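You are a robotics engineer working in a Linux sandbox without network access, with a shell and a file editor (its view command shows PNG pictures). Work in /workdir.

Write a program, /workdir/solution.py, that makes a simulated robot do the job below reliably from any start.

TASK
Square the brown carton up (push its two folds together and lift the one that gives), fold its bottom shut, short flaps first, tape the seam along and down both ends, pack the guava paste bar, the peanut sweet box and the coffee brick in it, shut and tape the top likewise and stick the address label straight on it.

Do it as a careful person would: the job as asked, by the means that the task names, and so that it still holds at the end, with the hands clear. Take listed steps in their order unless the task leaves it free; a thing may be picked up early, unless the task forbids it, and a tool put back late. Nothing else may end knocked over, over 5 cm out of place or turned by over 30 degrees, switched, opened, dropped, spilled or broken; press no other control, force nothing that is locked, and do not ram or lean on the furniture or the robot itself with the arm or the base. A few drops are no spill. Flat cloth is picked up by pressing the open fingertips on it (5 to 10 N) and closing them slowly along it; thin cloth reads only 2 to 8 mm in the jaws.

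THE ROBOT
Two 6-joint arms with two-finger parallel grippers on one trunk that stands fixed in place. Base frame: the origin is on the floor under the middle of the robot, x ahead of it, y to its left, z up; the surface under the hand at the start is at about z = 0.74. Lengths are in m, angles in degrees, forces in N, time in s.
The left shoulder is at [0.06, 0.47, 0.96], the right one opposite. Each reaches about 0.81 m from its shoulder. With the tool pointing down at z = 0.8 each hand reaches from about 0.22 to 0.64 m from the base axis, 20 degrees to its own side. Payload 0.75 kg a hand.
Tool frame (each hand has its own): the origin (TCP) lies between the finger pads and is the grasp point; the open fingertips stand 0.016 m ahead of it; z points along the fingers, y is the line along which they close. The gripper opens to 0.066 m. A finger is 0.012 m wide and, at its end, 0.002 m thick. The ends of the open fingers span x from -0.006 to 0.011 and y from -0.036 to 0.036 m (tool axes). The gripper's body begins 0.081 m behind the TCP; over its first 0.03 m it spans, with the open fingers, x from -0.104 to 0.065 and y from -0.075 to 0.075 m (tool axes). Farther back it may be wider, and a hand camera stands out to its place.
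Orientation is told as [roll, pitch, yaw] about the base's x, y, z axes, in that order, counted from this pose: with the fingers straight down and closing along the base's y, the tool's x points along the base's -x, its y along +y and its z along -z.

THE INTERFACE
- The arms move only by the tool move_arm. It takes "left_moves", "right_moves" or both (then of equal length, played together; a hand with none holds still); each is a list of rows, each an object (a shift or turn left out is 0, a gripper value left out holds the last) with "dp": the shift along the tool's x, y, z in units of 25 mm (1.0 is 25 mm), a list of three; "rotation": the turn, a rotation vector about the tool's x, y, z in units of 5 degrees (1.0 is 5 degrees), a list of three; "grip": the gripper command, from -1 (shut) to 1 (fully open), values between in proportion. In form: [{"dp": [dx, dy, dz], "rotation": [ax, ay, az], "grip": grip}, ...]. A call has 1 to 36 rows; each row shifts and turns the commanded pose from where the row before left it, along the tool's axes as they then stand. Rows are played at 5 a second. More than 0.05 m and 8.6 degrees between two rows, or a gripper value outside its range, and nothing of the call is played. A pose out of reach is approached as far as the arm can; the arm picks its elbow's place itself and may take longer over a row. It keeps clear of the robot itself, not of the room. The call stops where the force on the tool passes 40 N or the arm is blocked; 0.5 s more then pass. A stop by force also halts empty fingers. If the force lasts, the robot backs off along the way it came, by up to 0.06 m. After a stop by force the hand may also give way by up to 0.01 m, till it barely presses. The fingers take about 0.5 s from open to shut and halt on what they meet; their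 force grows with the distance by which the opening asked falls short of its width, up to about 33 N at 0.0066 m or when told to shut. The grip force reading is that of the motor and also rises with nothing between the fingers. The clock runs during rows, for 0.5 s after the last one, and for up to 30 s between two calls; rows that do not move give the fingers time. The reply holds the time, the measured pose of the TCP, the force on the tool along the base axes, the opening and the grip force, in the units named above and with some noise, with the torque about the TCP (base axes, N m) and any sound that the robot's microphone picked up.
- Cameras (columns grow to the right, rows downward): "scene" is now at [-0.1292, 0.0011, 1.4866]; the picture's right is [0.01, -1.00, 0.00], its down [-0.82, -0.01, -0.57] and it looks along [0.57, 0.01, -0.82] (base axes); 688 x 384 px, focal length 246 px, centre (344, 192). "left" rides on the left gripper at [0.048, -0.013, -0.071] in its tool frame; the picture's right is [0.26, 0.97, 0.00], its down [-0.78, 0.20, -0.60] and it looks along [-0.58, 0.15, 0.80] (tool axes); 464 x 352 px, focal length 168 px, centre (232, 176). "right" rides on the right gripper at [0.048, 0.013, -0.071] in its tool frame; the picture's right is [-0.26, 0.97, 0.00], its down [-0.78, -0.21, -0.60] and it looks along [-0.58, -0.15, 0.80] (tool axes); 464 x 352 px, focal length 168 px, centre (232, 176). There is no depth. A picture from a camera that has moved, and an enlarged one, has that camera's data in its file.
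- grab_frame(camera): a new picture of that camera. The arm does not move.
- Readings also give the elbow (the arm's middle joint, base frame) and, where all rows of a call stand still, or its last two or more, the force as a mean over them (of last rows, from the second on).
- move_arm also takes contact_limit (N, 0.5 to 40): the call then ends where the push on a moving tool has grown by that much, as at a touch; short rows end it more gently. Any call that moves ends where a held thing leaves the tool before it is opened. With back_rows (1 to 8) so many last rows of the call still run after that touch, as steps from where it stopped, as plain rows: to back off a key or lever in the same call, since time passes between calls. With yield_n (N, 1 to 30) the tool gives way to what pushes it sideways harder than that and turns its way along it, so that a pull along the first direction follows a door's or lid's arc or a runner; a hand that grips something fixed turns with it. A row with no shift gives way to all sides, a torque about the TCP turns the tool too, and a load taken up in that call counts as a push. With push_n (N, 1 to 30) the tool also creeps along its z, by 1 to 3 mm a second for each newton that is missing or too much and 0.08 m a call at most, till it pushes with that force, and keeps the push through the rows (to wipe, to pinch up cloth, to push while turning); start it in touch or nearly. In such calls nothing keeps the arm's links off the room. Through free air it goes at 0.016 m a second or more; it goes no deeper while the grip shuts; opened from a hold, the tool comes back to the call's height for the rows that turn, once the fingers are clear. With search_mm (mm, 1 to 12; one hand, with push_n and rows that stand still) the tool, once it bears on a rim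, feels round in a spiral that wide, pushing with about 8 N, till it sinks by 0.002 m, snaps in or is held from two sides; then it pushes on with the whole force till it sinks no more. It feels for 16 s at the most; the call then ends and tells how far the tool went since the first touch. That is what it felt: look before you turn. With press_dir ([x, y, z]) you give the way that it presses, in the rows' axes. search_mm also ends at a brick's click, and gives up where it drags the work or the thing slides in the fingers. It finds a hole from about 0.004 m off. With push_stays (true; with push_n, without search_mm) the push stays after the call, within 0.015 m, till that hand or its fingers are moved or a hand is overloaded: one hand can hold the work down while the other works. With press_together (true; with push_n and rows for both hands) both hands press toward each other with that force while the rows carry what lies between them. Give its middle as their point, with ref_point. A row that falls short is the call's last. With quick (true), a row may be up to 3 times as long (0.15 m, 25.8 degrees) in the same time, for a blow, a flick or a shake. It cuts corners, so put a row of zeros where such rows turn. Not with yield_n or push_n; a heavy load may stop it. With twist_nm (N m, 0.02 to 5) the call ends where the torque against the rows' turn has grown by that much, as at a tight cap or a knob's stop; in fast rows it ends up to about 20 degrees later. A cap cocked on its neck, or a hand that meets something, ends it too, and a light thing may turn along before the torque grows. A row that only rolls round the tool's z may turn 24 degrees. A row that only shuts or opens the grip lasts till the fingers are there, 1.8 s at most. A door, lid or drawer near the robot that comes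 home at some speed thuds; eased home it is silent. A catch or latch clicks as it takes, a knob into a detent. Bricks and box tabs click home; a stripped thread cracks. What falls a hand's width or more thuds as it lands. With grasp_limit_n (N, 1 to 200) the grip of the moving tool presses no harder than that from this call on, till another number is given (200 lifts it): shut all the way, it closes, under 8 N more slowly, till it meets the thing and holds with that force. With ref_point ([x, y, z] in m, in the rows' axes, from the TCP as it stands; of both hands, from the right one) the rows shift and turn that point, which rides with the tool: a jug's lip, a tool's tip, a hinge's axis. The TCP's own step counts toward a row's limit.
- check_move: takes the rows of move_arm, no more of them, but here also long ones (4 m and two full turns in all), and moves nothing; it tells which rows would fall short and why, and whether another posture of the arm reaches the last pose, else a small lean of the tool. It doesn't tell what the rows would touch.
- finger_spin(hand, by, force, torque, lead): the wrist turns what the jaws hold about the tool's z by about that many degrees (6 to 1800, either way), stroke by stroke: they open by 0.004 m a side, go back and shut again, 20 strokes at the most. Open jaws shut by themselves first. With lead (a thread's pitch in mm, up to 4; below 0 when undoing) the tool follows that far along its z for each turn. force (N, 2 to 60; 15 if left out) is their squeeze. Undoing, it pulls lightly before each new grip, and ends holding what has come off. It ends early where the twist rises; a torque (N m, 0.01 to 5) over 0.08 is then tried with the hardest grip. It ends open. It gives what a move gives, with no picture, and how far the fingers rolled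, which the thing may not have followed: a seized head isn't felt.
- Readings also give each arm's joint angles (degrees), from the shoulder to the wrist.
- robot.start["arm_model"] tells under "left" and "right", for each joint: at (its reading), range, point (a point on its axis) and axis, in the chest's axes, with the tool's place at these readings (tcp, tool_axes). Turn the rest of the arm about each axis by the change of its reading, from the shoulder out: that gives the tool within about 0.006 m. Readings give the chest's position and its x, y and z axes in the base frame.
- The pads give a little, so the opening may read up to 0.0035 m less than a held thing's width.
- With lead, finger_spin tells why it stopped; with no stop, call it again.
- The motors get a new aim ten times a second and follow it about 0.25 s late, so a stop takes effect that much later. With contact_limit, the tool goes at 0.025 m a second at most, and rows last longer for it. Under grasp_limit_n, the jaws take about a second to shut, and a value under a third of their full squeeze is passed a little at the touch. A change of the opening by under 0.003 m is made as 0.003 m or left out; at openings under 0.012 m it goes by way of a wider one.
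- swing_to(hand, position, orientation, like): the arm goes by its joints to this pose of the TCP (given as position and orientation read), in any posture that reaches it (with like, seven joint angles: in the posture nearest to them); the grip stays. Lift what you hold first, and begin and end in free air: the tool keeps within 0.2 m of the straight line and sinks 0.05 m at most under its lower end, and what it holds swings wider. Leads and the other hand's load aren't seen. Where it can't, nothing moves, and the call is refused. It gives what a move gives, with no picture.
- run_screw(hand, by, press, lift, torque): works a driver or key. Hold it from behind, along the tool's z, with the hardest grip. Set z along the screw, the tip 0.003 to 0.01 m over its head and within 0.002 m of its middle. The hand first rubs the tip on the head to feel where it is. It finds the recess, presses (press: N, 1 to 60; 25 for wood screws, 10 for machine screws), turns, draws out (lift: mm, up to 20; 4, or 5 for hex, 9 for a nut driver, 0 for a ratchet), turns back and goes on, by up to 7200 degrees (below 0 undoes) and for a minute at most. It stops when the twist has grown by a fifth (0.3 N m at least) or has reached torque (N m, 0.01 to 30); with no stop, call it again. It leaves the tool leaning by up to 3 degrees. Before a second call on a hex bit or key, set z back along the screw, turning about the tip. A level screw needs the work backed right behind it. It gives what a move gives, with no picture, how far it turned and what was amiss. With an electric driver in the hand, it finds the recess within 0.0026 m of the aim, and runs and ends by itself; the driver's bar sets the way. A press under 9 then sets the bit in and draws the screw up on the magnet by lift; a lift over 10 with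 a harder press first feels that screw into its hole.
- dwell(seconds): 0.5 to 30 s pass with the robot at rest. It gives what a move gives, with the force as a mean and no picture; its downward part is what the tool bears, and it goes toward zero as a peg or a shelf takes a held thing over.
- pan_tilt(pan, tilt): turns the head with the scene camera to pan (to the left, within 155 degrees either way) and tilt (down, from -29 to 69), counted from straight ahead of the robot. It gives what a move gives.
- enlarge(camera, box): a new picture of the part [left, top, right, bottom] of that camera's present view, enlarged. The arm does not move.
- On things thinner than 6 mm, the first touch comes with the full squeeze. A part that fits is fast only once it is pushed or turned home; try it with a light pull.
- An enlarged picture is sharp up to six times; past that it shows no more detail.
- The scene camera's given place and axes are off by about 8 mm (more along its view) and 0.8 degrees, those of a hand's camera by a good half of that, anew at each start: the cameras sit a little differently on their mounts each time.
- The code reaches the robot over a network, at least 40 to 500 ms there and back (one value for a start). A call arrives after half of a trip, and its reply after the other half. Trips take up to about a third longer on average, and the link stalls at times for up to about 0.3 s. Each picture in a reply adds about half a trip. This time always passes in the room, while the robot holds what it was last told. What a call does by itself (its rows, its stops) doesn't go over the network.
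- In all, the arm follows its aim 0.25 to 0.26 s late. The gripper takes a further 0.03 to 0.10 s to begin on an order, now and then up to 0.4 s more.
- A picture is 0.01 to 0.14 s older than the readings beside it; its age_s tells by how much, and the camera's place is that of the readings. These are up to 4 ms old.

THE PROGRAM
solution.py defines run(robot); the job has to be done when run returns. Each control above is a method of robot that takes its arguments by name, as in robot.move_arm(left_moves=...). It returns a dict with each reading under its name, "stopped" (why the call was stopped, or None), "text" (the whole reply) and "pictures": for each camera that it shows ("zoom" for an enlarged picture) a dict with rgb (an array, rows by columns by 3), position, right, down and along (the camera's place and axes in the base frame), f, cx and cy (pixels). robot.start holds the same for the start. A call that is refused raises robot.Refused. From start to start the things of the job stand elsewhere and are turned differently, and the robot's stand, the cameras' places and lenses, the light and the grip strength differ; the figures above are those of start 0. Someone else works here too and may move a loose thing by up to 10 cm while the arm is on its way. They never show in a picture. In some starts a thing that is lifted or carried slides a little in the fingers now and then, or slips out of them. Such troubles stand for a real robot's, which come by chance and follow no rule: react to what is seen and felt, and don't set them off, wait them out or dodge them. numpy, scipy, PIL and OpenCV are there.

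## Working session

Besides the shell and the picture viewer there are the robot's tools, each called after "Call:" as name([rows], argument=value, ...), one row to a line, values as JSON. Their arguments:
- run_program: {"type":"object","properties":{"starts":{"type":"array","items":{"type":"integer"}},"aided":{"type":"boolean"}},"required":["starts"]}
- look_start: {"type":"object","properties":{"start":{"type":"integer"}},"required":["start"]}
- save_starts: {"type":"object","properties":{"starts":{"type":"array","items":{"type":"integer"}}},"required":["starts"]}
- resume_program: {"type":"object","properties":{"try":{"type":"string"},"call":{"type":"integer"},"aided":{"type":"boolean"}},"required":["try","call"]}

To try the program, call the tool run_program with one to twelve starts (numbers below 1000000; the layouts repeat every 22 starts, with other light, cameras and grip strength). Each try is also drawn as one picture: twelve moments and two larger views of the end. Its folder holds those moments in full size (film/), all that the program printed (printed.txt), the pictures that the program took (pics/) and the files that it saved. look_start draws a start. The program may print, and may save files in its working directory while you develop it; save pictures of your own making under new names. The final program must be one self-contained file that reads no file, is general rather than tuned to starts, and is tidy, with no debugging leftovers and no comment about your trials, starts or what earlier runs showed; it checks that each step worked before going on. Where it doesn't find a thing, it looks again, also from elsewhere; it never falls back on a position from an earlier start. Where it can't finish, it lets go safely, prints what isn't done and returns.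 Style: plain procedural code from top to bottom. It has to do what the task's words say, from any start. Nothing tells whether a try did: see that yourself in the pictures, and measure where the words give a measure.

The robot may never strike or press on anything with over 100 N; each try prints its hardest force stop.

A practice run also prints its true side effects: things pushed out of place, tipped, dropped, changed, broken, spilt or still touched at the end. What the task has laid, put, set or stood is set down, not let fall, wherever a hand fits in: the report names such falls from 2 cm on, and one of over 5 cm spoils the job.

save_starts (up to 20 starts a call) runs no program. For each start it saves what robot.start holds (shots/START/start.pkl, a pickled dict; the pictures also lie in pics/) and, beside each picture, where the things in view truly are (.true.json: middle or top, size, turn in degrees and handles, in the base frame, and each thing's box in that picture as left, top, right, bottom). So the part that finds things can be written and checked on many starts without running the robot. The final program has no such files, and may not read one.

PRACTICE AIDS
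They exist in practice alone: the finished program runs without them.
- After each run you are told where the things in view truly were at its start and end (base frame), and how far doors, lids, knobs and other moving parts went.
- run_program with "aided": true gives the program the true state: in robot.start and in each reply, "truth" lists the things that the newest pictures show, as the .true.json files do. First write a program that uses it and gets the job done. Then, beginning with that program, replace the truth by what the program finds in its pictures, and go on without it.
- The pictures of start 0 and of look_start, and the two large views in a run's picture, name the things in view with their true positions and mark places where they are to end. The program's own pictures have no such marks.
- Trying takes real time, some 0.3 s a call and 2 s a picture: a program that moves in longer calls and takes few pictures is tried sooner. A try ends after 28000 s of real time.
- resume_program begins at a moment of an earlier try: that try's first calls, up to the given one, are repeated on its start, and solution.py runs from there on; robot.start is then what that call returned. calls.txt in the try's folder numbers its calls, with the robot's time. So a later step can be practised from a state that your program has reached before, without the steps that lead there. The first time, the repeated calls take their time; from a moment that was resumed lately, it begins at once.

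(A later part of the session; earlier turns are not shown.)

```bash
cd /workdir/dev; cat sq.py turn.py flap.py
```

```text
# ---------------------------------------------------------------- squaring

MIDDLE = V(0.42, 0.0, TABLE)


def both(value):
    return dict.fromkeys(HANDS, value)


def outline(parts):
    """Points along the edges of a thing, as seen from above."""
    hulls = [cv2.convexHull(points[:, :2].astype('f'))[:, 0] for _, points in parts]
    return np.concatenate([np.linspace(hull, np.roll(hull, 1, 0), 1 + 48 // len(hull)).reshape(-1, 2) for hull in hulls])


def room(x, others):
    """How far other things are from the flat carton, and how far from the fingers that will square it."""
    points = (others - x[:2]) @ rot(Z, x[2])[:2, :2]
    def gap(low, high):
        d = np.maximum(low - points, points - high)
        return (np.linalg.norm(np.maximum(d, 0), axis=1) + np.minimum(d.max(1), 0)).min()
    return gap(V(-0.135, -0.293), V(0.135, 0.123)), min(gap(V(-0.022, 0), V(0.022, 0.17)), gap(V(-0.055, -0.325), V(0.075, 0)))


def best_place(x, others):
    """The nearest place to which the flat carton can be slid so that the fingers have room and the arms reach well."""
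    def merit(goal):
        brushes = min(room(x + (goal - x) * t, others)[0] for t in (0.5, 1)) - min(room(x, others)[0], 0.005)
        return (min(room(goal, others)[1], 0.008) + 2 * min(brushes, 0) - 0.001 * max(abs(goal[2]) - 10, 0)
                - 0.03 * np.linalg.norm((goal - x) * (1, 1, 0.003)) - 0.003 * np.any(goal != x))
    return max([x] + [V(a, x[1] + b, yaw) for a in np.arange(0.375, max(x[0], 0.39), 0.015)
                      for b in np.arange(-0.06, 0.061, 0.01) for yaw in (-10, -5, 0, 5, 10)], key=merit)


def slide_flat(start, goal):
    """Slide the flat carton with the fingertips on it."""
    def hands(x, z):
        return {h: poke(V(*x[:2], TABLE + z) + v * along(x[2] + 90), -SIDE[h] * 50, 20) for h, v in zip(HANDS, (0.08, -0.23))}
    for h in HANDS:
        swing(h, hands(start, 0.15)[h])
    move(**hands(start, 0.05), grips=both(-1))
    stays(tube, start, 0.9)
    move(**hands(start, 0.028), speed=0.05)
    learn(*HANDS)
    move(**hands(start, 0.01), speed=0.04, push=both(-7 * Z), hold=2); sh('onflat',*HANDS,a=True)
    drag = {h: 2 * unit(hands(goal, 0)[h][0] - hands(start, 0)[h][0]) - 7 * Z for h in HANDS}
    move(**hands(start + 0.15 * (goal - start), 0.01), speed=0.03, push=drag)
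    move(**hands(goal, 0.01), speed=0.04, hold=2); sh('slid',*HANDS,a=True)
    move(**hands(goal, 0.03), speed=0.05, push=both(0 * Z))
    move(**hands(goal, 0.15))


def stop_pose(c, yaw, tilt, out=0.0, up=0.0):
    """The left hand's shut fingers against the left fold of the lying carton."""
    u = along(yaw)
    return tip(c + (0.124 + out) * along(yaw + 90) + (0.002 + up) * Z, frame(rot(u, -tilt) @ -Z, u))


def hook_pose(c, yaw, angle, out=0.0, up=0.0):
    """The right hand's open jaws at the right fold, when that is raised by the angle."""
    u, v = along(yaw), along(yaw + 90)
    roll, tilt, lean, under = (np.interp(angle, (0, 14, 55, 90), k) for k in (
        (-75, -75, 0, 0), (20, 20, 28, 28), (-5, -5, 10, 15), (0.012, 0.012, 0.028, 0.031)))
    R = rot(Z, yaw + roll) @ rot(X, tilt) @ DOWN @ rot(Y, -lean)
    fold = c - 0.12 * v + 0.0035 * Z + 0.17 * rot(u, -angle) @ -v
    inward = np.interp(angle, (14, 55, 65, 90, 125), (-0.005, 0.014, 0.01, -0.0035, -0.024))
    return tip(fold + (0.0035 - under + up) * Z + (inward - out) * v + 0.034 * R[:, 1], R)


def find_flat():
    """Find the flat carton, and slide it to where there is room to square it."""
    others = outline(flat_on(GUN, 0)(*find_gun()) + [part for name in GOODS for part in ware(name)(*find_ware(name))])
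    for slides in range(3):
        x = find('carton', tube, range(-40, 41, 10), 0, 0.9)
        goal = best_place(x, others); tell('room', x, room(x, others), goal, room(goal, others))
        if slides == 2 or np.linalg.norm((goal - x) * (1, 1, 0.002)) < 0.008:
            return x
        slide_flat(x, goal)


def open_up(x):
    """Push the folds together and lift the right one, till the walls stand upright in the middle of the table."""
    def squeeze(f, left, right):
        return {'left': -f * along(yaw + 90) - left * Z, 'right': f * along(yaw + 90) - right * Z}
    def span():
        (p, R), (q, Q) = now('left'), now('right')
        return np.linalg.norm(p + TIP * R[:, 2] - q - Q @ V(0, -0.034, TIP))
    start = c, yaw = V(*x[:2], TABLE), x[2]
    swing('left', stop_pose(c, yaw, 10, 0.012, 0.15))
    swing('right', hook_pose(c, yaw, 2, 0.01, 0.15))
    move(stop_pose(c, yaw, 10, 0.012, 0.07), hook_pose(c, yaw, 2, 0.01, 0.07), grips={'left': -1, 'right': 1})
    stays(tube, x, 0.9)
    move(stop_pose(c, yaw, 10, 0.012, 0.022), hook_pose(c, yaw, 2, 0.01, 0.022), speed=0.05)
    learn(*HANDS)
    move(stop_pose(c, yaw, 15, 0.012, 0.004), hook_pose(c, yaw, 2, 0.01, 0.004), speed=0.04, push_n=4, hold=5); sh('table',*HANDS); snap('table',c-0.08*Y)
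    move(stop_pose(c, yaw, 27, 0, 0.004), hook_pose(c, yaw, 2, 0, 0.004), speed=0.02, push_n=4, push=squeeze(4, 0, 0), hold=2)
    move(stop_pose(c, yaw, 27, 0, 0.004), hook_pose(c, yaw, 2, 0, 0.004), push=squeeze(18, 2, 0), hold=4); sh('squeezed',*HANDS,a=True)
    flat = span()
    for angle, f, t in ((7, 18, 0), (14, 18, 0), (24, 14, 0), (36, 11, 0.1), (50, 10, 0.3), (62, 9, 0.7), (72, 8, 1)):
        c, yaw = start[0] + t * (MIDDLE - start[0]), start[1] * (1 - t)
        up = np.interp(angle, (36, 62), (0, 0.03))
        move(stop_pose(c, yaw, 27 + 25 * t, 0.002 * t - up / np.tan(np.radians(angle)), 0.004 + up), hook_pose(c, yaw, angle, 0, 0.004),
             speed=0.06, turn=20, push=squeeze(f, 2 - 2 * t, 0)); tell(angle, round(1000*flat), round(1000*(flat-span())), T.get('left wall',{}).get('now'))
        if angle == 36 and not 0.008 < flat - span() < 0.04:
            move([stop_pose(c, yaw, 27, 0, 0.004)], [hook_pose(c, yaw, a, 0, 0.004) for a in (24, 14, 4)], speed=0.07, push=squeeze(4, 0, 0))
            move(stop_pose(c, yaw, 15, 0.012, 0.01), hook_pose(c, yaw, 2, 0.01, 0.01), speed=0.04, push=both(0 * Z))
            raise Trouble('the carton does not open')
    for f in (5, 7, 9, 11):
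        move(stop_pose(c, yaw, 55, 0.002, 0.034), hook_pose(c, yaw, 90), speed=0.06, push=squeeze(f, 0, 2)); sh('upright%d'%f,*HANDS,a=True)
        if (lag('right') - lag('left')) @ Y < 0:
            break
    go('right', S['goal']['right'], push_n=13, press_dir=list(S['goal']['right'][1].T @ -Z), hold=7); sh('press',*HANDS,a=True)
    go('left', [stop_pose(c, yaw, 55, 0.02, 0.04), stop_pose(c, yaw, 50, 0.04, 0.09), stop_pose(c, yaw, 40, 0.15, 0.15)], push=0 * Z)


def overbend():
    """With the right hand on the carton's upper corner, lean the walls so far over that they spring back to square."""
    def leaning(angle, tilt=8):
        R = rot(X, tilt) @ DOWN @ rot(Y, -20)
        return tip(finger + 0.17 * (rot(X, -angle) @ -Y - Z) - 0.034 * R[:, 1], R)
    p, R = now('right')
    finger = p + R @ V(0, 0.034, TIP)
    settle('right', -13 * Z)
    go('right', [leaning(95, 18), leaning(104)], push_n=12, speed=0.04)
    settle('right', -11 * Z)
    go('right', [leaning(a) for a in (111, 118, 125, 132)], speed=0.05, push=-3 * Z, hold=30); sh('over','right',a=True)
    go('right', [leaning(a) for a in (115, 105, 95)], speed=0.05, push=0 * Z)
    shift('right', V(0, -0.02, 0.06))
    shift('right', V(0, -0.15, 0.03))


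def square():
    open_up(find_flat())
    overbend()
    x = find('carton', tube, [(yaw, angle) for yaw in (-15, 0, 15) for angle in (2, 30, 60, 90)], 0, 0.8); sh('square',a=True)
    require(75 < x[3] < 105, 'the carton does not stay square')
    return x


# ---------------------------------------------------------------- standing the carton up, moving it and turning it over

SQUARE_ON, TAPING, LABELLING = V(0.42, 0.0, 0), V(0.41, -0.04, 63), V(0.44, -0.04, 68)


def stand(x):
    """Take the lying carton between level hands and stand it on its top flaps."""
    def hands(t, gap, reach=0.1235):
        pitch, yaw = 90 * t, x[2] * (1 - t)
        a, v = np.radians(pitch), along(yaw + 90)
        middle = c + t * (MIDDLE - c) + (0.136 * np.sin(a) + 0.0885 * np.cos(a) + gap) * Z
        point, up = middle + rot(v, pitch) @ (0.04 * Z) + 0.0022 * (x[3] - 90) * v, -rot(v, pitch - 45) @ Z
        return {h: tip(point + SIDE[h] * reach * v, frame(-SIDE[h] * v, np.cross(-SIDE[h] * v, up))) for h in HANDS}
    def clamped(*way, **options):
        move(**{h: [hands(*w)[h] for w in way] for h in HANDS}, push_n=10, press_together=True,
             push={h: -10 * SIDE[h] * along(x[2] * (1 - way[-1][0]) + 90) for h in HANDS}, **options); sh('clamp',*HANDS,a=True)
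        require(0.26 < np.linalg.norm(now('left')[0] - now('right')[0]) < 0.295, 'the carton is not between the hands')
    c = V(*x[:2], TABLE)
    for h in HANDS:
        swing(h, hands(0, 0.17, 0.22)[h], V(0, 0, 0, SIDE[h] * 80, 0, 0))
    move(**hands(0, 0.03, 0.165), grips=both(0.8))
    stays(tube, x, 0.8)
    move(**hands(0, 0, 0.145), speed=0.05, hold=1)
    learn(*HANDS)
    move(**hands(0, 0, 0.128), speed=0.04, hold=1)
    clamped((0, 0), speed=0.005, hold=8)
    clamped((0, 0.025), speed=0.04)
    clamped(*[(k / 6, 0.025) for k in range(1, 7)], speed=0.06, turn=25); snap('stand')
    clamped((1, -0.002), speed=0.03, hold=2)
    for h in HANDS:
        settle(h, -10 * SIDE[h] * Y)
    move(**{h: back(now(h), 0.015) for h in HANDS}, push=both(0 * Z), speed=0.02)
    move(**hands(1, 0.1, 0.26))
    S.update(carton=SQUARE_ON, rim=INVERTED, short=0, near=0, far=0)
    find_carton()


def cage(x, diagonal, out):
    """Both hands' open jaws round opposite corners of the carton; on diagonal 1 the left hand has the farther one."""
    poses = {}
    for h in HANDS:
        n, e = diagonal * SIDE[h] * along(x[2]), SIDE[h] * along(x[2] + 90)
        tilt, ease = (56, 0.2) if diagonal == SIDE[h] else (46, 0.3)
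        azimuth = heading(-n - e) + 18 * diagonal - ease * x[2]
        corner, across = V(*x[:2], TABLE + 0.082) + (0.0885 + out) * n + (0.1235 + out) * e, along(azimuth + 90)
        poses[h] = poke(corner - 0.033 * (abs(across @ n) * n + abs(across @ e) * e), azimuth, tilt)
    return poses


def drawn_back(poses, d):
    return {h: back(pose, d) for h, pose in poses.items()}


def carry(goal):
    """Slide and turn the standing carton to the goal, unless it is there. Returns its middle and turn."""
    def spare(diagonal):
        return min(margin(h, pose) for d in (0, 0.1) for h, pose in drawn_back(cage(start, diagonal, 0.01), d).items())
    for _ in range(5):
        found, start = find_carton(), S['carton']
        if np.linalg.norm((goal - start)[:2]) < 0.018 and abs(goal[2] - start[2]) < 6:
            return found
        diagonal = 1 if spare(1) > min(spare(-1), -3) else -1
        end = goal if diagonal > 0 else V(0.405, 0, 6)
        for h, pose in drawn_back(cage(start, diagonal, 0.01), 0.1).items():
            swing(h, pose)
        move(**drawn_back(cage(start, diagonal, 0.01), 0.06), grips=both(1))
        stays(standing, start, 0.8)
        move(**cage(start, diagonal, 0.01), speed=0.05)
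        learn(*HANDS)
        move(**{h: [cage(x, diagonal, 0.004)[h] for x in np.linspace(start, end, 7)] for h in HANDS}, speed=0.06, hold=1)
        S['carton'] = end
        arrive(*HANDS); sh('carried',*HANDS,a=True)
        move(**drawn_back(cage(end, diagonal, 0.01), 0.04))
        withdraw()
    raise Trouble('the carton does not go where it should')


def flip():
    """Turn the taped carton over about its diagonal, with open jaws wedged on two opposite corners."""
    def hands(middle, height, diagonal, turn, slant, out=0.0):
        poses = {}
        for h, roll in (('left', turn - 18), ('right', 180 - turn)):
            R = aim(diagonal + 90 * (1 + SIDE[h]), 90, roll) @ rot(Y, slant * np.sign(np.cos(np.radians(roll))))
            poses[h] = tip(middle + height * Z + SIDE[h] * (0.1226 + out) * along(diagonal), R)
        return poses
    def carried(*way, **options):
        move(**{h: [hands(*w)[h] for w in way] for h in HANDS}, push={h: -8.5 * SIDE[h] * along(way[-1][2]) for h in HANDS}, **options); sh('flip',*HANDS,a=True)
        require(abs((lag('left') - lag('right')) @ along(way[-1][2])) < 0.04, 'the carton is not between the hands')
    m, yaw = carry(TAPING)
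    ready = hands(m, 0.105, yaw + 60, 0, 38, 0.012)
    for h, near in (('left', np.zeros(6)), ('right', V(0, 0, 0, 55, 0, 60))):
        swing(h, back(ready[h], 0.13), near)
    move(**drawn_back(ready, 0.05), grips=both(1), speed=0.1)
    stays(standing, S['carton'], 0.8)
    move(**ready, speed=0.04)
    learn(*HANDS)
    move(**hands(m, 0.105, yaw + 60, 0, 38, 0.003), speed=0.03)
    carried((m, 0.105, yaw + 60, 0, 38), hold=8); snap('caged')
    carried((m, 0.14, yaw + 60, 0, 34), speed=0.04)
    carried((MIDDLE, 0.2, 112, 0, 0), speed=0.06, turn=25)
    carried(*[(MIDDLE, 0.2, 112, a, 0) for a in range(30, 181, 30)], turn=30); snap('flipped')
    carried((MIDDLE, 0.12, 120, 180, 34), speed=0.06, turn=25)
    carried((MIDDLE, 0.08, 120, 180, 38), speed=0.03, hold=2)
    move(**hands(MIDDLE, 0.08, 120, 180, 38, 0.012), push=both(0 * Z), speed=0.01)
    withdraw()
    S.update(carton=SQUARE_ON, rim=UPRIGHT, short=0, near=0, far=0)
    find_carton()


# ---------------------------------------------------------------- flaps

def fold_short():
    """Fold both short flaps in at once, so far that they stay down."""
    def hands(angle, lift=0.0):
        a = np.radians(angle)
        e, z = 0.122 - 0.048 * np.sin(a) + 0.005 * np.cos(a), rim - 0.003 + 0.048 * np.cos(a) + 0.005 * np.sin(a) + lift
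        return {h: poke(m + SIDE[h] * e * t + z * Z, yaw - SIDE[h] * 90, np.interp(angle, (0, 90, 135), (55, 38, 26))) for h in HANDS}
    def way(*angles):
        return {h: [hands(a)[h] for a in angles] for h in HANDS}
    (m, yaw), rim = carry(SQUARE_ON), S['rim']
    t = along(yaw + 90)
    for h, pose in hands(-40, 0.03).items():
        swing(h, back(pose, 0.08))
    move(**hands(-40, 0.03), grips=both(-1), grasp_limit_n=200)
    stays(standing, S['carton'], 0.8)
    move(**hands(-18), speed=0.05)
    learn(*HANDS)
    move(**way(0, 15, 30, 45), speed=0.06, push={h: -3 * SIDE[h] * t - 2 * Z for h in HANDS})
    move(**way(60, 75, 90, 105), speed=0.06, push=both(-5 * Z))
    move(**way(120), speed=0.05, push={h: 2 * SIDE[h] * t - 5 * Z for h in HANDS})
    for f in (5, 7, 9):
        move(**way(138), speed=0.05, push={h: f * (0.7 * SIDE[h] * t - Z) for h in HANDS}, hold=4); sh('short',*HANDS,a=True)
        if all(lag(h)[2] > -0.011 for h in HANDS):
            break
    wait(6)
    folded = all(abs(lag(h)[2]) < 0.016 for h in HANDS)
    move(**way(120, 100, 80), speed=0.08, push=both(0 * Z))
    move(**drawn_back(S['goal'], 0.07)); sh('shorts',a=True)
    withdraw()
    S['short'] = 80
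    require(folded, 'the short flaps do not go down')


def start_long():
    """Pinch the near long flap at both ends, and bend it over the short flaps, which the inner fingers hold down."""
    def hands(lean, inset=0.083, up=0.0):
        turn = rot(along(yaw + 90), lean)
        return {h: tip(m - 0.0867 * along(yaw) + SIDE[h] * inset * along(yaw + 90) + S['rim'] * Z + up * turn @ Z,
                       turn @ aim(yaw - SIDE[h] * 90, 45)) for h in HANDS}
    m, yaw = carry(SQUARE_ON)
    for h, pose in hands(0, 0.21, 0.12).items():
        swing(h, pose, V(0, 0, 0, -60 * SIDE[h], 0, 0))
    move(**hands(0, 0.15, 0.06), grips=both(0.3))
    stays(standing, S['carton'], 0.8)
    move(**hands(0, 0.092, 0.025), speed=0.06)
    learn(*HANDS)
    move(**hands(0, 0.085, 0.016), grips=both(-0.65), speed=0.03, hold=2)
    move(**hands(0, 0.083, -0.001), speed=0.03, push=both(-4 * Z))
    move(**hands(0, 0.083, -0.001), grips=both(-1), hold=3); sh('pinch',*HANDS,a=True)
    pinched = all(0.0012 < width(h) < 0.01 for h in HANDS)
    if pinched:
        move(**hands(40), turn=20)
        move(**hands(58), turn=20, push=both(0 * Z)); sh('leant',*HANDS,a=True)
        wait(5)
        move(**hands(27, 0.083, 0.003), turn=25)
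        S.update(short=85, near=26)
    move(**hands(27 * pinched, 0.086, 0.008), grips=both(-0.2), speed=0.02, hold=3, push=both(0 * Z))
    move(**hands(27 * pinched, 0.11, 0.03), speed=0.05)
    move(**hands(27 * pinched, 0.19, 0.075), speed=0.1); sh('started',a=True)
    withdraw()
    require(pinched, 'the long flap is not between the fingers')


def fold_long():
    """Fold both long flaps in at once, pushing as hard as it takes. Over the goods the short flaps stay high, so the near one leads."""
    def turn(h, angle):
        return rot(along(yaw + 90), -SIDE[h] * np.interp(angle, (0, 60, 90), (S['far' if h == 'left' else 'near'] * 0.8, 60, 90)))
    def inward(h, angle):
        return turn(h, angle) @ (-SIDE[h] * along(yaw))
    def hands(angle, out=0.0):
        return {h: poke(m + SIDE[h] * 0.087 * along(yaw) + S['rim'] * Z + np.interp(angle, (45, 90), (0.073, 0.062)) * turn(h, angle) @ Z
                        - (0.005 + out) * inward(h, angle), azimuth, 55) for h, azimuth in zip(HANDS, (-100, 88))}
    def folds(angle):
        nonlocal f
        for _ in range(4):
            move(**hands(angle), speed=0.03, hold=1, push={h: f * inward(h, angle) for h in HANDS}); sh('fold%d f%.0f'%(angle,f),*HANDS,a=True)
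            short = sum(lag(h) @ inward(h, angle) for h in HANDS)
            f = np.clip(f + np.clip(short / sum(give(h, inward(h, angle)) for h in HANDS), -3, 4), 3, 20)
            if short < 0.012:
                return True
    if S.pop('jammed', False):
        fold_short()
    if S['rim'] == UPRIGHT and S['near'] < 20:
        start_long()
    (m, yaw), f = carry(TAPING), 4
    for h, pose in drawn_back(hands(0, 0.05), 0.08).items():
        swing(h, pose)
    move(**hands(0, 0.04), grips=both(-1))
    stays(standing, S['carton'], 0.8)
    move(**hands(0, 0.013), speed=0.05)
    learn(*HANDS)
    S['jammed'] = True
    require(all(folds(angle) for angle in (12, 22, 30, 38)), 'the long flaps jam on the short ones')
    S['jammed'] = False
    require(all(folds(angle) for angle in (48, 60, 75)), 'the long flaps are stuck')
    move(**hands(90), speed=0.03, push=both(-max(f, 10) * Z), hold=30); sh('fold90',*HANDS,a=True)
    folded = all(-0.018 < lag(h)[2] < 0.007 for h in HANDS)
    move(**{h: [hands(a, 0.003)[h] for a in (75, 60, 45, 30)] for h in HANDS}, speed=0.06, push=both(0 * Z))
    withdraw(); sh('longs',a=True)
    require(folded, 'a long flap got away from its finger')
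    S.update(near=52, far=52)
```

```bash
cd /workdir/dev; cat tape.py pack.py
```

```text
# ---------------------------------------------------------------- taping

ROLLER, HANDLE = V(0.1415, -0.0505, 0), V(-0.047, -0.017, -0.006)
GRASPING, CLEAR = V(0, 0, 0, 0, 0, -130), V(55, -18, 115, -50, 55, -10)


def gun_hold(slant):
    """The tool's axes in the gun's, with the fingers at that slant to the handle."""
    return rot(Y, -slant) @ DOWN @ rot(Z, 180)


def gun_pose(roller, yaw, lean):
    """The hand's pose that stands the gun on its roller there, with the handle leaning ahead along the seam."""
    x = rot(along(yaw), -lean) @ -Z
    R = np.stack([x, np.cross(-along(yaw), x), -along(yaw)], 1) @ S['gun'][1].T
    return roller - R @ S['gun'][0], R


def held_gun(*x):
    """The gun's origin and axes in the tool's, when it sits that far from its usual place."""
    G = turned(V(*x[3:])) @ gun_hold(47).T
    return V(*x[:3]) - G @ HANDLE, G


def note_gun(x):
    origin, G = held_gun(*x)
    S['gun'] = origin + G @ ROLLER, G
    bear('right', 4.5, origin + G @ V(0.02, 0, 0), S['gun'][0])


def holds_gun():
    return holds('right', 0.012, 0.03)


def see_gun():
    """See how the gun sits in the hand."""
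    def shape(*x):
        origin, G = held_gun(*x)
        return placed(BAND + GUN, p + R @ origin, R @ G)
    p, R = now('right')
    pictures = [picture('right'), close_up(p - 0.05 * Z, 0.55)]
    x = fit(pictures, shape, np.zeros(6), V(0.005, 0.002, 0.005, 2, 4, 2), trust=100); tell('gun', x * ([1000] * 3 + [1] * 3), shares(pictures, shape(*x))); fitted(pictures, shape(*x))
    require(holds_gun() and shares(pictures, shape(*x))[1] > 0.65, 'the tape gun is not in the hand')
    note_gun(x)
    require(np.linalg.norm(x[:3]) < 0.016 and x[4] > -10, 'the tape gun has slid in the fingers')


def gun_grasp(x, z, slant, point=HANDLE):
    """The hand z over its hold on the lying gun, turned with it as far as the wrist allows."""
    p = V(*x[:2], GUN_LEVEL + z) + rot(Z, x[2]) @ point
    return p, rot(Z, min(x[2], heading(p - SHOULDER['right']) - 12)) @ gun_hold(slant)


def roller():
    p, R = now('right')
    return p + R @ S['gun'][0]


def take_gun():
    def over(z):
        return gun_grasp(x, z, 20)
    x = find_gun()
    swing('right', over(0.14), GRASPING)
    go('right', over(0.045), grip=0.5, hold=1)
    learn('right')
    x = stays(flat_on(GUN, GUN_LEVEL), x, 0.6, 'right')
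    go('right', over(0), speed=0.06)
    grip('right', -1, grasp_limit_n=200); sh('shut','right')
    if not holds_gun():
        grip('right', 0.6)
        raise Trouble('the tape gun is not between the fingers')
    if 'gun place' not in S or np.linalg.norm((x - S.pop('gun left', x))[:2]) > 0.025:
        S['gun place'] = V(max(x[0], 0.395), *x[1:])
    note_gun(np.zeros(6))
    go('right', over(0.17), speed=0.08)


def lay_gun():
    """Lift the gun clear of the carton and lay it back, nose first; it pivots in the fingers till it lies flat."""
    def over(z):
        return gun_grasp(S['gun place'], z, 28, ROLLER - S['gun'][1].T @ S['gun'][0])
    p, R = now('right')
    go('right', [(p + max(TABLE + INVERTED + 0.04 - roller()[2], 0) * Z, R), forward('right', CLEAR)], speed=0.1, push=0 * Z)
    glide({'right': joints('right', over(0.2), GRASPING)})
    go('right', over(0.13), speed=0.1)
    learn('right')
    go('right', over(0.015), speed=0.06)
    go('right', over(0.015), push_n=7, press_dir=list(over(0)[1].T @ -Z), hold=10); sh('laid','right')
    bear('right')
    grip('right', 0.6)
    go('right', over(0.04), speed=0.05)
    go('right', over(0.16))


def gun_is_back():
    S['gun left'] = x = find_gun(); tell('gun back', (x - S['gun place']) * (1000, 1000, 1))
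    return np.linalg.norm((x - S['gun place'])[:2]) < 0.03 and abs(wrap(x[2] - S['gun place'][2])) < 20


def hold_seam(m, yaw):
    """Press both long flaps shut with the left hand's fingers astride the seam."""
    def fingers(z):
        return poke(m + 0.07 * along(yaw + 90) + (S['rim'] + z) * Z, yaw - 90, 48)
    swing('left', fingers(0.14), V(0, 0, 0, -90, 0, 90))
    go('left', fingers(0.075), grip=1)
    arrive('left')
    stays(standing, S['carton'], 0.8)
    go('left', fingers(0.018), speed=0.05, push=-12 * Z)
    go('left', fingers(0.008), speed=0.02, grip=0.3, push=-16 * Z)
    press('left', 20); sh('held','left',a=True)


def find_seam():
    """The middle and turn of the shut carton, put right by the dark line between its flaps where that shows."""
    def darkness(x):
        line = m + x[0] * along(yaw) + (S['rim'] + 0.002) * Z + np.outer(np.linspace(-0.115, 0.03, 50), along(yaw + x[1] + 90))
        left, middle, right = sample(P, light, V(*[line + d * along(yaw) for d in (-0.003, 0, 0.003)]))
        return np.clip(np.minimum(left, right) - middle, 0, 0.4).mean()
    x = confirm(carton(S['rim'], 90, 90, 90), S['carton'], 0.8)
    require(x is not None, 'the carton has shifted')
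    m, yaw = V(*x[:2], TABLE), x[2]
    P = close_up(m + S['rim'] * Z, 0.4)
    light = np.log(grey(P).astype('f') + 10)
    best = max(((n, turn) for n in np.arange(-0.012, 0.012, 0.0005) for turn in np.arange(-4, 4, 0.4)), key=darkness); tell('seam', V(*best), darkness(best))
    return (m + best[0] * along(yaw), yaw + best[1]) if darkness(best) > 0.15 else (m, yaw)


def run_tape():
    """Roll a strip up the far wall, along the seam and down the near wall, and cut it there."""
    def at(e, z, lean, n=0.003):
        return gun_pose(m + e * along(yaw + 90) + n * along(yaw) + (rim + 0.002 + z) * Z, yaw, lean)
    def roll(way, push, speed=0.025, **options):
        """Returns whether tape was heard to come off the roll."""
        go('right', [at(*w) for w in way], speed=speed, push=push, **options); rolled(way[-1], m, yaw, rim, S['r'].get('heard'))
        return 'rip' in S['r'].get('heard', '')
    def roll_on(*places):
        for e in places:
            down = list(at(e, 0, 0)[1].T @ -Z)
            any(roll([(e, 0.012, 0)], 2 * t - 12 * Z, 0.035, push_n=newtons, press_dir=down, hold=1) for newtons in (10, 12, 14))
            require(abs(roller()[2] - TABLE - rim - 0.014) < 0.014, 'the roller is not on the carton')
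    def anchor(z):
        return poke(m + 0.058 * along(yaw) - 0.02 * t + (rim + z) * Z, -100, 50)
    stays(standing, S['carton'], 0.8)
    m, yaw, rim = V(*S['carton'][:2], TABLE), S['carton'][2], S['rim']
    go('right', [at(-0.18, 0.19 - rim, 10, -0.19), at(-0.18, 0.125 - rim, 3, -0.19)], speed=0.12, turn=25)
    learn('right')
    hold_seam(m, yaw)
    m, yaw = find_seam()
    t, end = along(yaw + 90), 0.1355
    see_gun(); rolled((-0.18,0.125-rim,3), m, yaw, rim)
    go('right', [at(-0.18, 0.125 - rim, 3, -0.1), at(-0.17, -0.04, 3), at(-0.155, -0.06, 3)], speed=0.08)
    arrive('right')
    for z in (-0.053, -0.033, -0.012):
        stuck = any(roll([(-end + 0.01, z, 3)], newtons * t + 2 * Z, hold=2) for newtons in (5, 7))
        require(stuck or z < -0.05, 'the tape does not stick to the far end')
    roll([(-end + 0.002, 0.01, 3), (-end + 0.008, 0.02, 3), (-0.1, 0.016, 0)], 0 * t)
    roll_on(-0.1, -0.08, -0.06, -0.04, -0.02)
    S.update(short=90, near=90, far=90)
    p, R = S['goal']['left']
    go('left', [(p + 0.05 * Z, R), (p + V(0, 0.16, 0.08), R)], push=0 * Z)
    swing('left', back(anchor(0.05), 0.08))
    roll_on(0, 0.02, 0.04, 0.06)
    go('left', anchor(0.03), grip=0.4)
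    learn('left')
    go('left', anchor(0.004), speed=0.04, push=-10 * Z)
    press('left', 20)
    roll_on(0.08, 0.1)
    roll([(0.104, 0.036, 0)], 1 * t, 0.03)
    roll([(0.135, 0.034, 40), (0.148, 0.022, 56), (0.148, -0.016, 56)], 1 * t, 0.04)
    S['cmd']['right'] = S['cmd']['right'][0] - lag('right') * Z, S['cmd']['right'][1]
    roll([(0.146, -0.028, 56)], 0 * t)
    for z in (-0.03, -0.05):
        any(roll([(end - 0.005, z, 56)], -newtons * t, hold=1) for newtons in (4, 6.5))
    for lean in (46, 38, 32):
        roll([(end - 0.007, -0.05, lean)], -5 * t, turn=12)
    roll([(end + 0.012, -0.045, 45), (end + 0.015, 0.0, 52), (0.13, 0.035, 55)], 0 * t, 0.05)


def taped():
    """Whether the tape's stronger colour shows against the bare card all along the seam and down the near wall."""
    m, yaw = find_carton()
    t, top = along(yaw + 90), m + (S['rim'] + 0.002) * Z
    P = close_up(top - 0.03 * Z, 0.55); keep('taped',P)
    line = V(*[top + e * t for e in np.linspace(-0.11, 0.11, 12)], *[top + 0.1235 * t - z * Z for z in (0.012, 0.03)])
    strength = cv2.cvtColor(cv2.GaussianBlur(P['rgb'].astype('f') / 255, (0, 0), 1), cv2.COLOR_RGB2HSV)[..., 1]
    left, middle, right = sample(P, strength, V(*[line + d * along(yaw) for d in (-0.045, 0, 0.045)])); tell('tape', middle - np.maximum(left, right))
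    return np.all(middle - np.maximum(left, right) > 0.1)


def tape():
    if holds_gun():
        lay_gun()
    carry(TAPING)
    done = S['near'] == 90 and taped()
    if not done or not gun_is_back():
        take_gun()
        try:
            if not done:
                run_tape()
        finally:
            if holds_gun():
                lay_gun()
        withdraw()
        require(gun_is_back(), 'the tape gun is not back in its place')
        require(taped(), 'the tape is not all along the seam and down both ends')


# ---------------------------------------------------------------- packing

def ware_pose(p, azimuth, lean=0.0):
    """The left hand round a ware whose underside has its middle at p."""
    turn = rot(along(azimuth), lean)
    return p + turn @ (0.035 * Z - 0.002 * along(azimuth)), turn @ aim(azimuth, 20)


def grasp_for(x):
    """From which end a ware is better taken, and how many degrees the arm then has to spare."""
    def spare(azimuth, z):
        pose = ware_pose(V(*x[:2], TABLE + z), azimuth)
        q = joints('left', pose)
        return min(margin('left', pose), q[2] - 35, abs(q[4]) - 8)
    return max((min(spare(a, 0), spare(a, 0.1)), a) for a in (x[2], x[2] + 180))


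def draw_near(name, x):
    """Press on a ware that lies too far off, and drag it toward the shoulder."""
    def fingers(d, z):
        return poke(top - d * along(out) + z * Z, out, np.interp(way - d, (0, 0.2), (12, 40)))
    top = V(*x[:2], TABLE + GOODS[name][1][2])
    out, way = heading(top - SHOULDER['left']), max(np.linalg.norm((top - SHOULDER['left'])[:2]) - 0.52, 0.03)
    down = {'push_n': 5, 'press_dir': list(fingers(0, 0)[1].T @ -Z)}
    swing('left', fingers(0.03, 0.08))
    go('left', fingers(0, 0.025), grip=0)
    stays(ware(name), x, 0.4, 'left')
    learn('left')
    go('left', fingers(0, 0.004), speed=0.03, hold=5, **down); sh('on','left')
    go('left', fingers(way, 0.004), speed=0.05, **down); sh('drawn','left')
    go('left', fingers(way, 0.1))
    learn('left')
    park('left')


def holds_ware():
    return holds('left', 0.03, 0.062)


def pick(name):
    def over(z):
        return ware_pose(V(*x[:2], TABLE + z), azimuth + wrap(x[2] - azimuth, 180))
    x = find_ware(name)
    if grasp_for(x)[0] < 5:
        draw_near(name, x)
        x = find_ware(name)
    azimuth = grasp_for(x)[1]; tell('grasp', grasp_for(x))
    swing('left', over(0.13))
    go('left', over(0.065), grip=1)
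    go('left', over(0.048), speed=0.05, hold=1)
    learn('left')
    x = stays(ware(name), x, 0.6, 'left')
    go('left', over(0.036), speed=0.03, hold=1)
    arrive('left', within=0.002); sh('over','left')
    go('left', over(0), speed=0.05)
    grip('left', -1, grasp_limit_n=14); sh('shut','left')
    if not holds_ware():
        grip('left', 1)
        raise Trouble('the %s is not between the fingers' % name)
    S['taken']['left'], S['picked'] = (over(0), S['q']['left']), name
    bear('left', GOODS[name][2])
    go('left', over(0.08), speed=0.1)
    shift('left', 0.3 * (V(0.4, 0.35, TABLE) - V(*x[:2], TABLE)) + 0.14 * Z)


def slid(name):
    """How far the held ware has slid lengthwise through the fingers."""
    def shape(ahead, up, pitch):
        return placed([(colour, block(-size / 2, size / 2) + V(ahead, 0, up))], p, R @ aim(0, 20).T @ rot(Y, pitch))
    (p, R), (colour, size, _) = now('left'), GOODS[name]
    P = picture('left'); keep('entry',P)
    x = fit([P], shape, V(0.002, size[2] / 2 - 0.035, 0), V(0.005, 0.004, 5), trust=100); tell('seat', x * (1000, 1000, 1))
    return abs(x[0])


def place(name, side):
    """Lay the held ware across the carton's floor: at its left end (1), its right end (-1) or in the middle (0)."""
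    def at(n, e, z, lean):
        return ware_pose(m + n * along(yaw) + e * along(yaw + 90) + (0.0075 + z) * Z, yaw, lean)
    m, yaw = find_carton()
    swing('left', at(0, 0.2, 0.23, -10))
    go('left', at(0, 0.03, 0.215, -10))
    m, yaw = find_carton()
    go('left', at(0, 0.03, 0.195, -10), speed=0.05)
    learn('left')
    require(holds_ware(), 'the %s has slipped out' % name)
    if slid(name) > 0.016:
        put_back('left')
        raise Trouble('the %s has slid in the fingers' % name)
    go('left', [at(0, 0.02, 0.165, -8), at(0.02, 0.015, 0.125, -5), at(0.02, 0.01, 0.08, 0), at(0.006, 0.02 * side, 0.055, 10 * side)], speed=0.08)
    go('left', [at(0.006, 0.06 * side, 0.03, 22 * side), at(0.01, 0.089 * side, 0.012 * abs(side), 25 * side)], speed=0.05, hold=1); sh('down','left')
    bear('left')
    grip('left', 1)
    go('left', [at(0.012, 0.075 * side, 0.04, 22 * side), at(0.016, 0.02 * side, 0.07, 10 * side), at(0.02, 0.01, 0.12, -5), at(0.02, 0.03, 0.21, -10)], speed=0.1)


def packed(name):
    """Whether the left hand's camera sees the ware inside the carton."""
    def shape(x, y, yaw):
        return placed(ware(name)(x, y, yaw), 0.0075 * Z, np.eye(3))
    m, yaw = V(*S['carton'][:2], TABLE), S['carton'][2]
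    swing('left', (m + V(-0.035, 0.05, 0.245), aim(-55, 0)))
    wait(0.5)
    found = [confirm(shape, guess, 0.8, 'left') for guess in search(picture('left'), shape, np.arange(0, 180, 15)[:, None], 0)]; tell('inside', found); snap('inside',span=None,cam='left')
    park('left')
    return any(x is not None and np.all(np.abs((x[:2] - m[:2]) @ rot(Z, yaw)[:2, :2]) < (0.08, 0.115)) for x in found)


def pack(name, side):
    if not holds_ware():
        if S.get('picked') == name and packed(name):
            return
        pick(name)
    place(name, side)
    require(packed(name), 'the %s is not in the carton' % name)
```

```bash
cd /workdir/dev; cat label.py job.py dbg.py all.py mk.sh res.sh lg.sh
```

```text
# ---------------------------------------------------------------- the label

PEELING, LAYING = V(0, 0, 0, -90, 0, 90), V(0, 0, 0, 50, 0, 90)


def label_pose(c, yaw, skew, e, z, slant):
    """The right hand's fingertips, e from the near end of a label at c and z over it, when the label slants down from them."""
    point = c + (e - 0.057) * along(yaw) - 0.012 * along(yaw + 90) + z * Z
    return tip(point, rot(Z, yaw) @ rot(Y, slant) @ rot(Z, skew) @ frame(X, Z))


def label_place():
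    """The middle and turn that the label is to have: on the carton's right flap, along the seam."""
    m, yaw = find_carton()
    return m - 0.045 * along(yaw) + (UPRIGHT + 0.002) * Z, yaw - 90


def peel_label():
    """Pinch the label's free end and peel it off its feeder."""
    def spare(skew):
        poses = [label_pose(c, x[2], skew, *w) for w in ((-0.03, 0.04, 18), (0.013, 0.006, 18), (0.033, 0.1, 28), (0.033, 0.17, 25))]
        return min(min(margin('right', pose, PEELING), abs(joints('right', pose, PEELING)[4]) - 10) for pose in poses) - 0.2 * abs(skew - 50)
    def at(*w):
        return label_pose(c, x[2], skew, *w)
    x = find('label', flat_on(LABEL, FEEDER), range(-60, 61, 15), -1, 0.5)
    c = V(*x[:2], FEEDER)
    skew = max(range(25, 76, 5), key=spare); tell('skew', skew, spare(skew))
    swing('right', back(at(0, 0.03, 18), 0.06), PEELING)
    go('right', back(at(0.013, 0.006, 18), 0.05), grip=0.1, speed=0.05)
    arrive('right')
    stays(flat_on(LABEL, FEEDER), x, 0.5)
    go('right', at(0.013, 0.006, 18), speed=0.04, hold=1)
    grip('right', -1, grasp_limit_n=200); sh('shut','right'); snap('pinch',c,0.35)
    S['taken']['right'], S['skew'] = (S['goal']['right'], S['q']['right']), skew
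    go('right', [at(*w) for w in ((0.015, 0.02, 22), (0.022, 0.04, 27), (0.033, 0.065, 28), (0.033, 0.1, 28))], speed=0.04)
    go('right', at(0.033, 0.17, 25), speed=0.08); snap('peeled',c+0.1*Z,0.4)
    if confirm(flat_on(LABEL, FEEDER), x, 0.5) is not None:
        del S['taken']['right']
        raise Trouble('the label is still on its feeder')


def lay_label():
    """Set the label's far end on the carton, lower the rest after it, and let go."""
    def at(*w):
        return label_pose(c, yaw, S['skew'], *w)
    if 'right' not in S['taken']:
        carry(LABELLING)
        peel_label()
    c, yaw = label_place()
    glide({'right': joints('right', at(0.03, 0.13, 25), LAYING)})
    c, yaw = label_place()
    go('right', at(0.03, 0.09, 25), speed=0.05)
    arrive('right'); snap('over',c+0.05*Z,0.4)
    for a, slant in ((48, 30), (42, 30), (36, 28), (28, 26), (20, 24), (12, 22), (6, 22)):
        go('right', at(0.114 - 0.1 * np.cos(np.radians(a)), 0.1 * np.sin(np.radians(a)), slant), speed=0.03, hold=1)
    grip('right', -0.4)
    del S['taken']['right']
    go('right', back(S['goal']['right'], 0.035), speed=0.02)
    shift('right', 0.13 * Z)
    park('right')


def press_label():
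    """Dab the label down from end to end."""
    def fingers(e, z):
        return poke(V(*x[:2], level + z) + e * along(x[2]), x[2], 12)
    c, yaw = label_place()
    level = c[2]
    x = confirm(flat_on(LABEL, level), V(*c[:2], yaw), 0.5)
    require(x is not None, 'the label is not on the carton'); tell('label', (x - V(*c[:2], yaw)) * (1000, 1000, 1))
    swing('right', fingers(0.048, 0.1))
    go('right', fingers(0.048, 0.02), grip=0.3)
    arrive('right')
    for e in np.linspace(0.048, -0.048, 8):
        go('right', fingers(e, 0.014), speed=0.05)
        go('right', fingers(e, 0), speed=0.04, push=-7 * Z, hold=2); e>0.04 and sh('dab','right')
        go('right', fingers(e, 0.016), push=0 * Z)
    withdraw()
    c, yaw = label_place()
    x = confirm(flat_on(LABEL, level), V(*c[:2], yaw), 0.5); snap('label',c,0.4)
    require(x is not None and abs(x[2] - yaw) < 10, 'the label does not lie straight')


# ---------------------------------------------------------------- the job

def erect():
    stand(square())


def shutting(end):
    return [('folding the %s short flaps' % end, fold_short), ('folding the %s long flaps' % end, fold_long), ('taping the ' + end, tape)]


STEPS = [('calibrating', calibrate), ('squaring the carton up', erect), *shutting('bottom'), ('turning the carton over', flip),
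         *[('packing the ' + name, pack, name, side) for name, side in zip(GOODS, (-1, 1, 0))],
         *shutting('top'), ('laying the label on', lay_label), ('pressing the label down', press_label)]


def let_go():
    """Put back whatever the hands still hold, and take them out of the way."""
    for needed, action, *args in ((holds_ware(), put_back, 'left'), ('right' in S['taken'], put_back, 'right'),
                                  (holds_gun(), lay_gun), (True, withdraw)):
        if needed:
            with suppress(Trouble, S['robot'].Refused):
                action(*args)


def run(robot):
    begin(robot)
    for k, (what, step, *args) in enumerate(STEPS):
        try:
            attempt(step, *args)
        except (Trouble, robot.Refused) as trouble:
            let_go()
            print('Stopped, because %s. Not done: %s.' % (trouble, ', '.join(name for name, *_ in STEPS[k:])))
            return
    print('The carton is packed, taped and labelled.')
import json
np.set_printoptions(precision=4, suppress=True, linewidth=200)
T = {}
HEARD=[]
def heard():
    h=','.join(HEARD); HEARD.clear(); return h and 'HEARD '+h
def note(r):
    S['calls'] = S.get('calls', -1) + 1
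    if r.get('heard'): HEARD.append(r['heard'])
    for t in r.get('truth', []): T[t['name'].replace('brown carton ', '')] = dict(t, at=S['r']['clock'])
DRY=False
def expect(f):
    if not f(): raise SystemExit('expect')
def said(why):
    if 'reach' in why: print([(k,v) for k,v in S['r'].items() if 'reach' in k])
    print('  stop:', re.sub(r'stopped in |the force on the tool |; the commanded.*| by as much as was asked|\(the readings.*?\)', '', why))
def check_reach(h, pose, q):
    if margin(h, pose, q) < -3 and S.get('warned') != S['r']['clock']: print('  !reach', h, pose[0], q.round()); S['warned'] = S['r']['clock']
def tell(*a): print('  ',*[np.round(x,3) if isinstance(x,(np.ndarray,tuple)) else x for x in a])
def snap(name, p=(0.42, 0.0, 0.85), span=0.8, cam='scene'):
    if DRY: return
    if cam not in S['whole']: picture(cam)
    P = picture(cam) if (span is None or cam!='scene' and span==0.8) else close_up(V(*p), span, cam)
    keep(name, P); return P
def preset(k):
    """calibration of start 4 or 5, for resumed experiments"""
    o,m=CAL[k]
    for h in HANDS: S['offset'][h]=V(*o[h]); adopt(h)
    for c in m: S['mount'][c]=V(*m[c])
    for c in m: picture(c)
CAL={4: ({'left': [0.9154, -0.2947, 0.1355, -1.8893, 1.3519, -1.3371], 'right': [-1.4699, -0.3031, -0.0953, 4.6031, 1.4582, 2.4503]}, {'left': [-0.0002, 0.0022, 0.0013, 0.2342, 0.349, -0.196], 'right': [0.0002, 0.0013, -0.0007, 0.2928, 0.0021, -0.0226], 'scene': [-0.0048, 0.0002, 0.019, 0.4811, -0.6196, -0.0441]}), 5: ({'left': [1.4463, -0.2844, 0.251, -2.6118, 0.3499, 1.3432], 'right': [-1.1647, 0.1252, -0.3412, 4.1278, -0.6461, -2.4669]}, {'left': [-0.0045, -0.0026, -0.007, 0.1322, -0.0987, 0.0588], 'right': [0.0012, -0.0038, -0.0025, 0.2167, -0.1618, -0.024], 'scene': [0.0064, -0.0045, -0.0021, 0.257,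 -0.6133, -0.7371]})}
def plain(v):
    if isinstance(v, dict): return {k: plain(x) for k, x in v.items()}
    if isinstance(v, (list, tuple)): return [plain(x) for x in v]
    return v.tolist() if isinstance(v, (np.ndarray, np.generic)) else v
def keep(name, P, **extra):
    if DRY: return
    S['n'] = S.get('n', 0) + 1
    cv2.imwrite('s%02d_%s.png' % (S['n'], name), P['rgb'][..., ::-1])
    json.dump(plain({k: v for k, v in P.items() if k not in ('rgb','maps')} | {'truth': T, 'extra': extra, 'cal': [S['offset'],S['mount']], 'r': {k: v for k, v in S['r'].items() if k.startswith(('left', 'right', 'clock'))}}), open('s%02d_%s.json' % (S['n'], name), 'w'))
def sh(tag, *hs, a=False):
    t = ' '.join('|%s %s lag %s F%s' % (h[0], ' '.join('%.0f' % (1000*x) for x in now(h)[0]), ','.join('%.0f' % (1000*x) for x in lag(h)), ','.join('%.0f' % x for x in force(h))) + (' w%.1f' % (1000*width(h)) if 0.001 < width(h) < 0.064 else '') for h in hs)
    print('%s %.0fs %s %s %s' % (tag, S['r']['clock'], t, angles() if a else '', heard()))
def angles():
    if not T: return ''
    return ' '.join('%s=%.0f' % (''.join(w[0] for w in k.split()), t['now']) for k, t in sorted(T.items(), key=lambda kv: kv[0].split()[::-1]) if 'now' in t and t['at'] == S['r']['clock'] and abs(t['now']) > 2.5 and abs(t['now']-90) > 1.1 and k not in ('back wall','right wall')) + ''.join(' %s%s %s' % (k[:2], [round(1000*x) for x in T[k].get('top', T[k].get('centre'))], T[k].get('yaw','')) for k in ([k for k in ('inside','brown carton','back wall') if k in T and T[k]['at'] == S['r']['clock']][:1]))

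import builtins, traceback
def print(*a):
    """details go to log.txt; only say() reaches the reply"""
    if DRY: return builtins.print(*a)
    with open('log.txt', 'a') as f: builtins.print(*a, file=f)
def say(*a):
    print(*a)
    if not DRY: builtins.print(*a)
def seen(P, shape, guess, x, camera, visible, coloured, spilt):
    parts = shape(*x); name = parts[-1][0] + str(len(parts)); im = P['rgb'].copy()
    print('   seen %s %s %s moved %s vis %.2f col %.2f spilt %.2f' % (name, camera, np.round(x * (1000, 1000, 1, 1)[:len(x)]).astype(int), np.round((x - guess) * (1000, 1000, 1, 1)[:len(x)]).astype(int), visible, coloured, spilt))
    if coloured < 0.9 or visible < 0.5:
        for m in paint(P, parts).values(): cv2.drawContours(im, cv2.findContours(m, cv2.RETR_LIST, cv2.CHAIN_APPROX_NONE)[0], -1, (0, 255, 0), 1)
        keep('poor_' + name, {**P, 'rgb': im})
def where(e):
    return ' '.join('%s:%d' % (f.name, f.lineno) for f in traceback.extract_tb(e.__traceback__) if f.name not in ('attempt', 'play', 'move', 'go', 'require', 'run', 'main', 'do_steps'))
def failed(step, trouble):
    say('TROUBLE #%d %.0fs %s | %s' % (S['calls'], S['r']['clock'], str(trouble)[:150], where(trouble))); sh('at', *HANDS); snap('trouble')
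    S['troubles'] = S.get('troubles', 0) + 1
    if S['troubles'] >= GIVE_UP and 'moved while' not in str(trouble): raise SystemExit('trouble')
GIVE_UP = 5
def calibrated(sightings):
    print('sightings', len(sightings), 'CAL', plain([{k: v.round(4) for k, v in S[n].items()} for n in ('offset', 'mount')]))
def fitted(pictures, parts):
    if DRY: return
    for P in pictures:
        im=P['rgb'].copy()
        for m in paint(P, parts).values(): cv2.drawContours(im, cv2.findContours(m, cv2.RETR_LIST, cv2.CHAIN_APPROX_NONE)[0], -1, (0, 255, 0), 1)
        keep('fit', {**P, 'rgb': im})
def rolled(w, m, yaw, rim, h=None):
    if DRY: return
    B = np.stack([along(yaw + 90), along(yaw), Z], 1); p, R = now('right'); f = lambda v: ','.join('%.0f' % x for x in v)
    print('   roll %.0f,%.0f,%.0f at %s F %s w%.1f %s' % (1000 * w[0], 1000 * w[1], w[2], f(1000 * (p + R @ S['gun'][0] - m - (rim + 0.002) * Z) @ B), f(force('right') @ B), 1000 * width('right'), heard()))
def do_steps(first, last=99):
    for k, (what, step, *args) in list(enumerate(STEPS))[first:last + 1]:
        print('STEP %d #%d %.0fs %s %s' % (k, S['calls'], S['r']['clock'], what, plain([S[k] for k in ('carton','rim','short','near','far','gun place') if k in S]))); S['step'] = k
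        attempt(step, *args)
    say('ALL DONE %.0fs' % S['r']['clock'])
def recall(run):
    """calibration from an earlier run's log, for resumed experiments"""
    CAL['x'] = eval(run); preset('x')
def run(robot):
    begin(robot)
    try: main(robot)
    except BaseException as e:
        say('ABORT step', S.get('step'), repr(e), '' if isinstance(e, SystemExit) else where(e))
def gun_truth():
    for cam in ('scene','right','left'):
        take(S['robot'].grab_frame(camera=cam)); t=T.get('red tape gun')
        if t and t['at']==S['r']['clock']: break
    else: print('  gun unseen')
    c=V(*t['centre'])
    if t['tilt']<2: return c, rot(Z,t['yaw'])
    G0=now('right')[1]@S['gun'][1]
    def res(v):
        G=Rot.from_rotvec(v).as_matrix()@G0
        return np.r_[(G@V(-0.0954,-0.0173,0)-(V(*t['handles'][0])-c))/0.001,(np.degrees(np.arccos(G[2,2]))-t['tilt'])/0.5,(np.degrees(v)@G0[:,0])/0.3]
    return c, Rot.from_rotvec(least_squares(res,np.zeros(3)).x).as_matrix()@G0
def box_now():
    t=T['brown carton']; ts=[T[k] for k in ('left wall','right wall','back wall') if k in T]
    if T['left wall']['at']==T.get('right wall',{'at':0})['at']>t['at']:
        a=[T[k] for k in ('left wall','right wall')]; m=(V(*a[0]['centre'])+V(*a[1]['centre']))/2; return V(m[0],m[1],TABLE), wrap(heading(V(*a[0]['centre'])-m)-90-45,180)+45
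    o=max(ts,key=lambda v:v['at']); yaw=wrap(t['yaw']+90-45,180)+45; c=V(*t['centre']); n=along(yaw)*np.sign((V(*o['centre'])-c)@along(yaw))
    return V(*(c+0.0867*n)[:2],TABLE), yaw
def gs(w,m,yaw,rim,h0=None):
    r0=S['r']; gs1(w,m,yaw,rim); S['r']={**S['r'],'heard':r0.get('heard','')}
def gs1(w,m,yaw,rim):
    """true roller in the box's axes; twist of the gun in the grip about its own handle, pivot and roller axes"""
    h=heard(); c,G=gun_truth(); mt,yt=box_now(); B=np.stack([along(yaw+90),along(yaw),Z],1); p,R=now('right'); f=lambda v:','.join('%.0f'%x for x in v)
    r=(c+G@ROLLER-mt-(rim+0.002)*Z)@np.stack([along(yt+90),along(yt),Z],1)
    print('   roll %.0f,%.0f,%.0f fk %s true %s psi%.0f axis %s twist %s F %s w%.1f box %s %s'%(1000*w[0],1000*w[1],w[2],f(1000*(p+R@S['gun'][0]-m-(rim+0.002)*Z)@B),f(1000*r),np.degrees(np.arctan2(-G[:,0]@B[:,0],-G[2,0])),f(np.degrees(V(G[:,2]@along(yt+90),G[2,2]))),f(rotvec(S['gun'][1].T@R.T@G)),f(force('right')@B),1000*width('right'),f([*(1000*(mt-m)@B)[:2],yt-yaw]),h))
def views(tag,m,yaw,rim):
    if DRY: return
    c,G=gun_truth(); box=box_now(); p,R=now('right'); ex=dict(gun=[c,G],box=box,seen=[m,yaw],hand=[p,R],held=S['gun'],rim=rim)
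    keep(tag+'_scene',close_up(m+(rim+0.04)*Z-0.06*along(yaw+90),0.5),**ex)
    for h in HANDS: keep(tag+'_'+h,picture(h),**ex)
def main(robot):
    do_steps(0)
#!/bin/bash
# mk.sh eN.py : all parts + dev hooks + experiment -> ../solution.py
cd /workdir/dev; cat core.py cam.py see.py cal.py things.py sq.py turn.py flap.py tape.py pack.py label.py job.py dbg.py "$@" > ../solution.py; python3 -m py_compile ../solution.py
#!/bin/bash
# res.sh 'python body' run:start:step ... : build a solution that resumes at the beginning of those steps
cd /workdir/dev; body="$1"; shift
python3 - "$body" "$@" > e_res.py <<'P'
import sys,re
print('RES=[')
for a in sys.argv[2:]:
    run,start,step=a.split(':'); log=open(f'../runs/{run}_start{start}/log.txt').read()
    cal=re.findall(r'CAL (.*)',log)[-1]; m=re.findall(r'STEP %s #(\d+) (\d+)s[^\[\n]*(\[.*\])?'%step,log)[0]
    print('(%s,%s,%r,%s),'%(m[1],step,cal,m[2])); print(f'{run}_start{start} call {m[0]} ({m[1]} s)',file=sys.stderr)
print(''']
def main(robot):
    t,step,cal,c=min(RES,key=lambda r:abs(r[0]-S['r']['clock'])); recall(cal); print('sightings CAL',cal); S['calls']=int(CALL) if 'CALL' in globals() else 0
    S.update(zip(('carton','rim','short','near','far','gun place'),[np.array(v) if isinstance(v,list) else v for v in c]))''')
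print('    '+sys.argv[1].replace('\n','\n    '))
P
./mk.sh $EXTRA e_res.py
#!/bin/bash
# lg.sh run start first [last]: log of these steps, without the routine sightings
awk -v a="$3" -v b="${4:-99}" '/^STEP/{k=$2} k>=a&&k<=b' /workdir/runs/$1_start$2/log.txt | grep -v '^sightings' | grep -vE 'seen.*moved \[ *-?[0-3] +-?[0-3] +-?[0-2]( +-?[0-2])?\] vis (0.[6-9]|1).*col (0.9|1)' | sed 's/  */ /g' | cut -c1-${W:-170}
```

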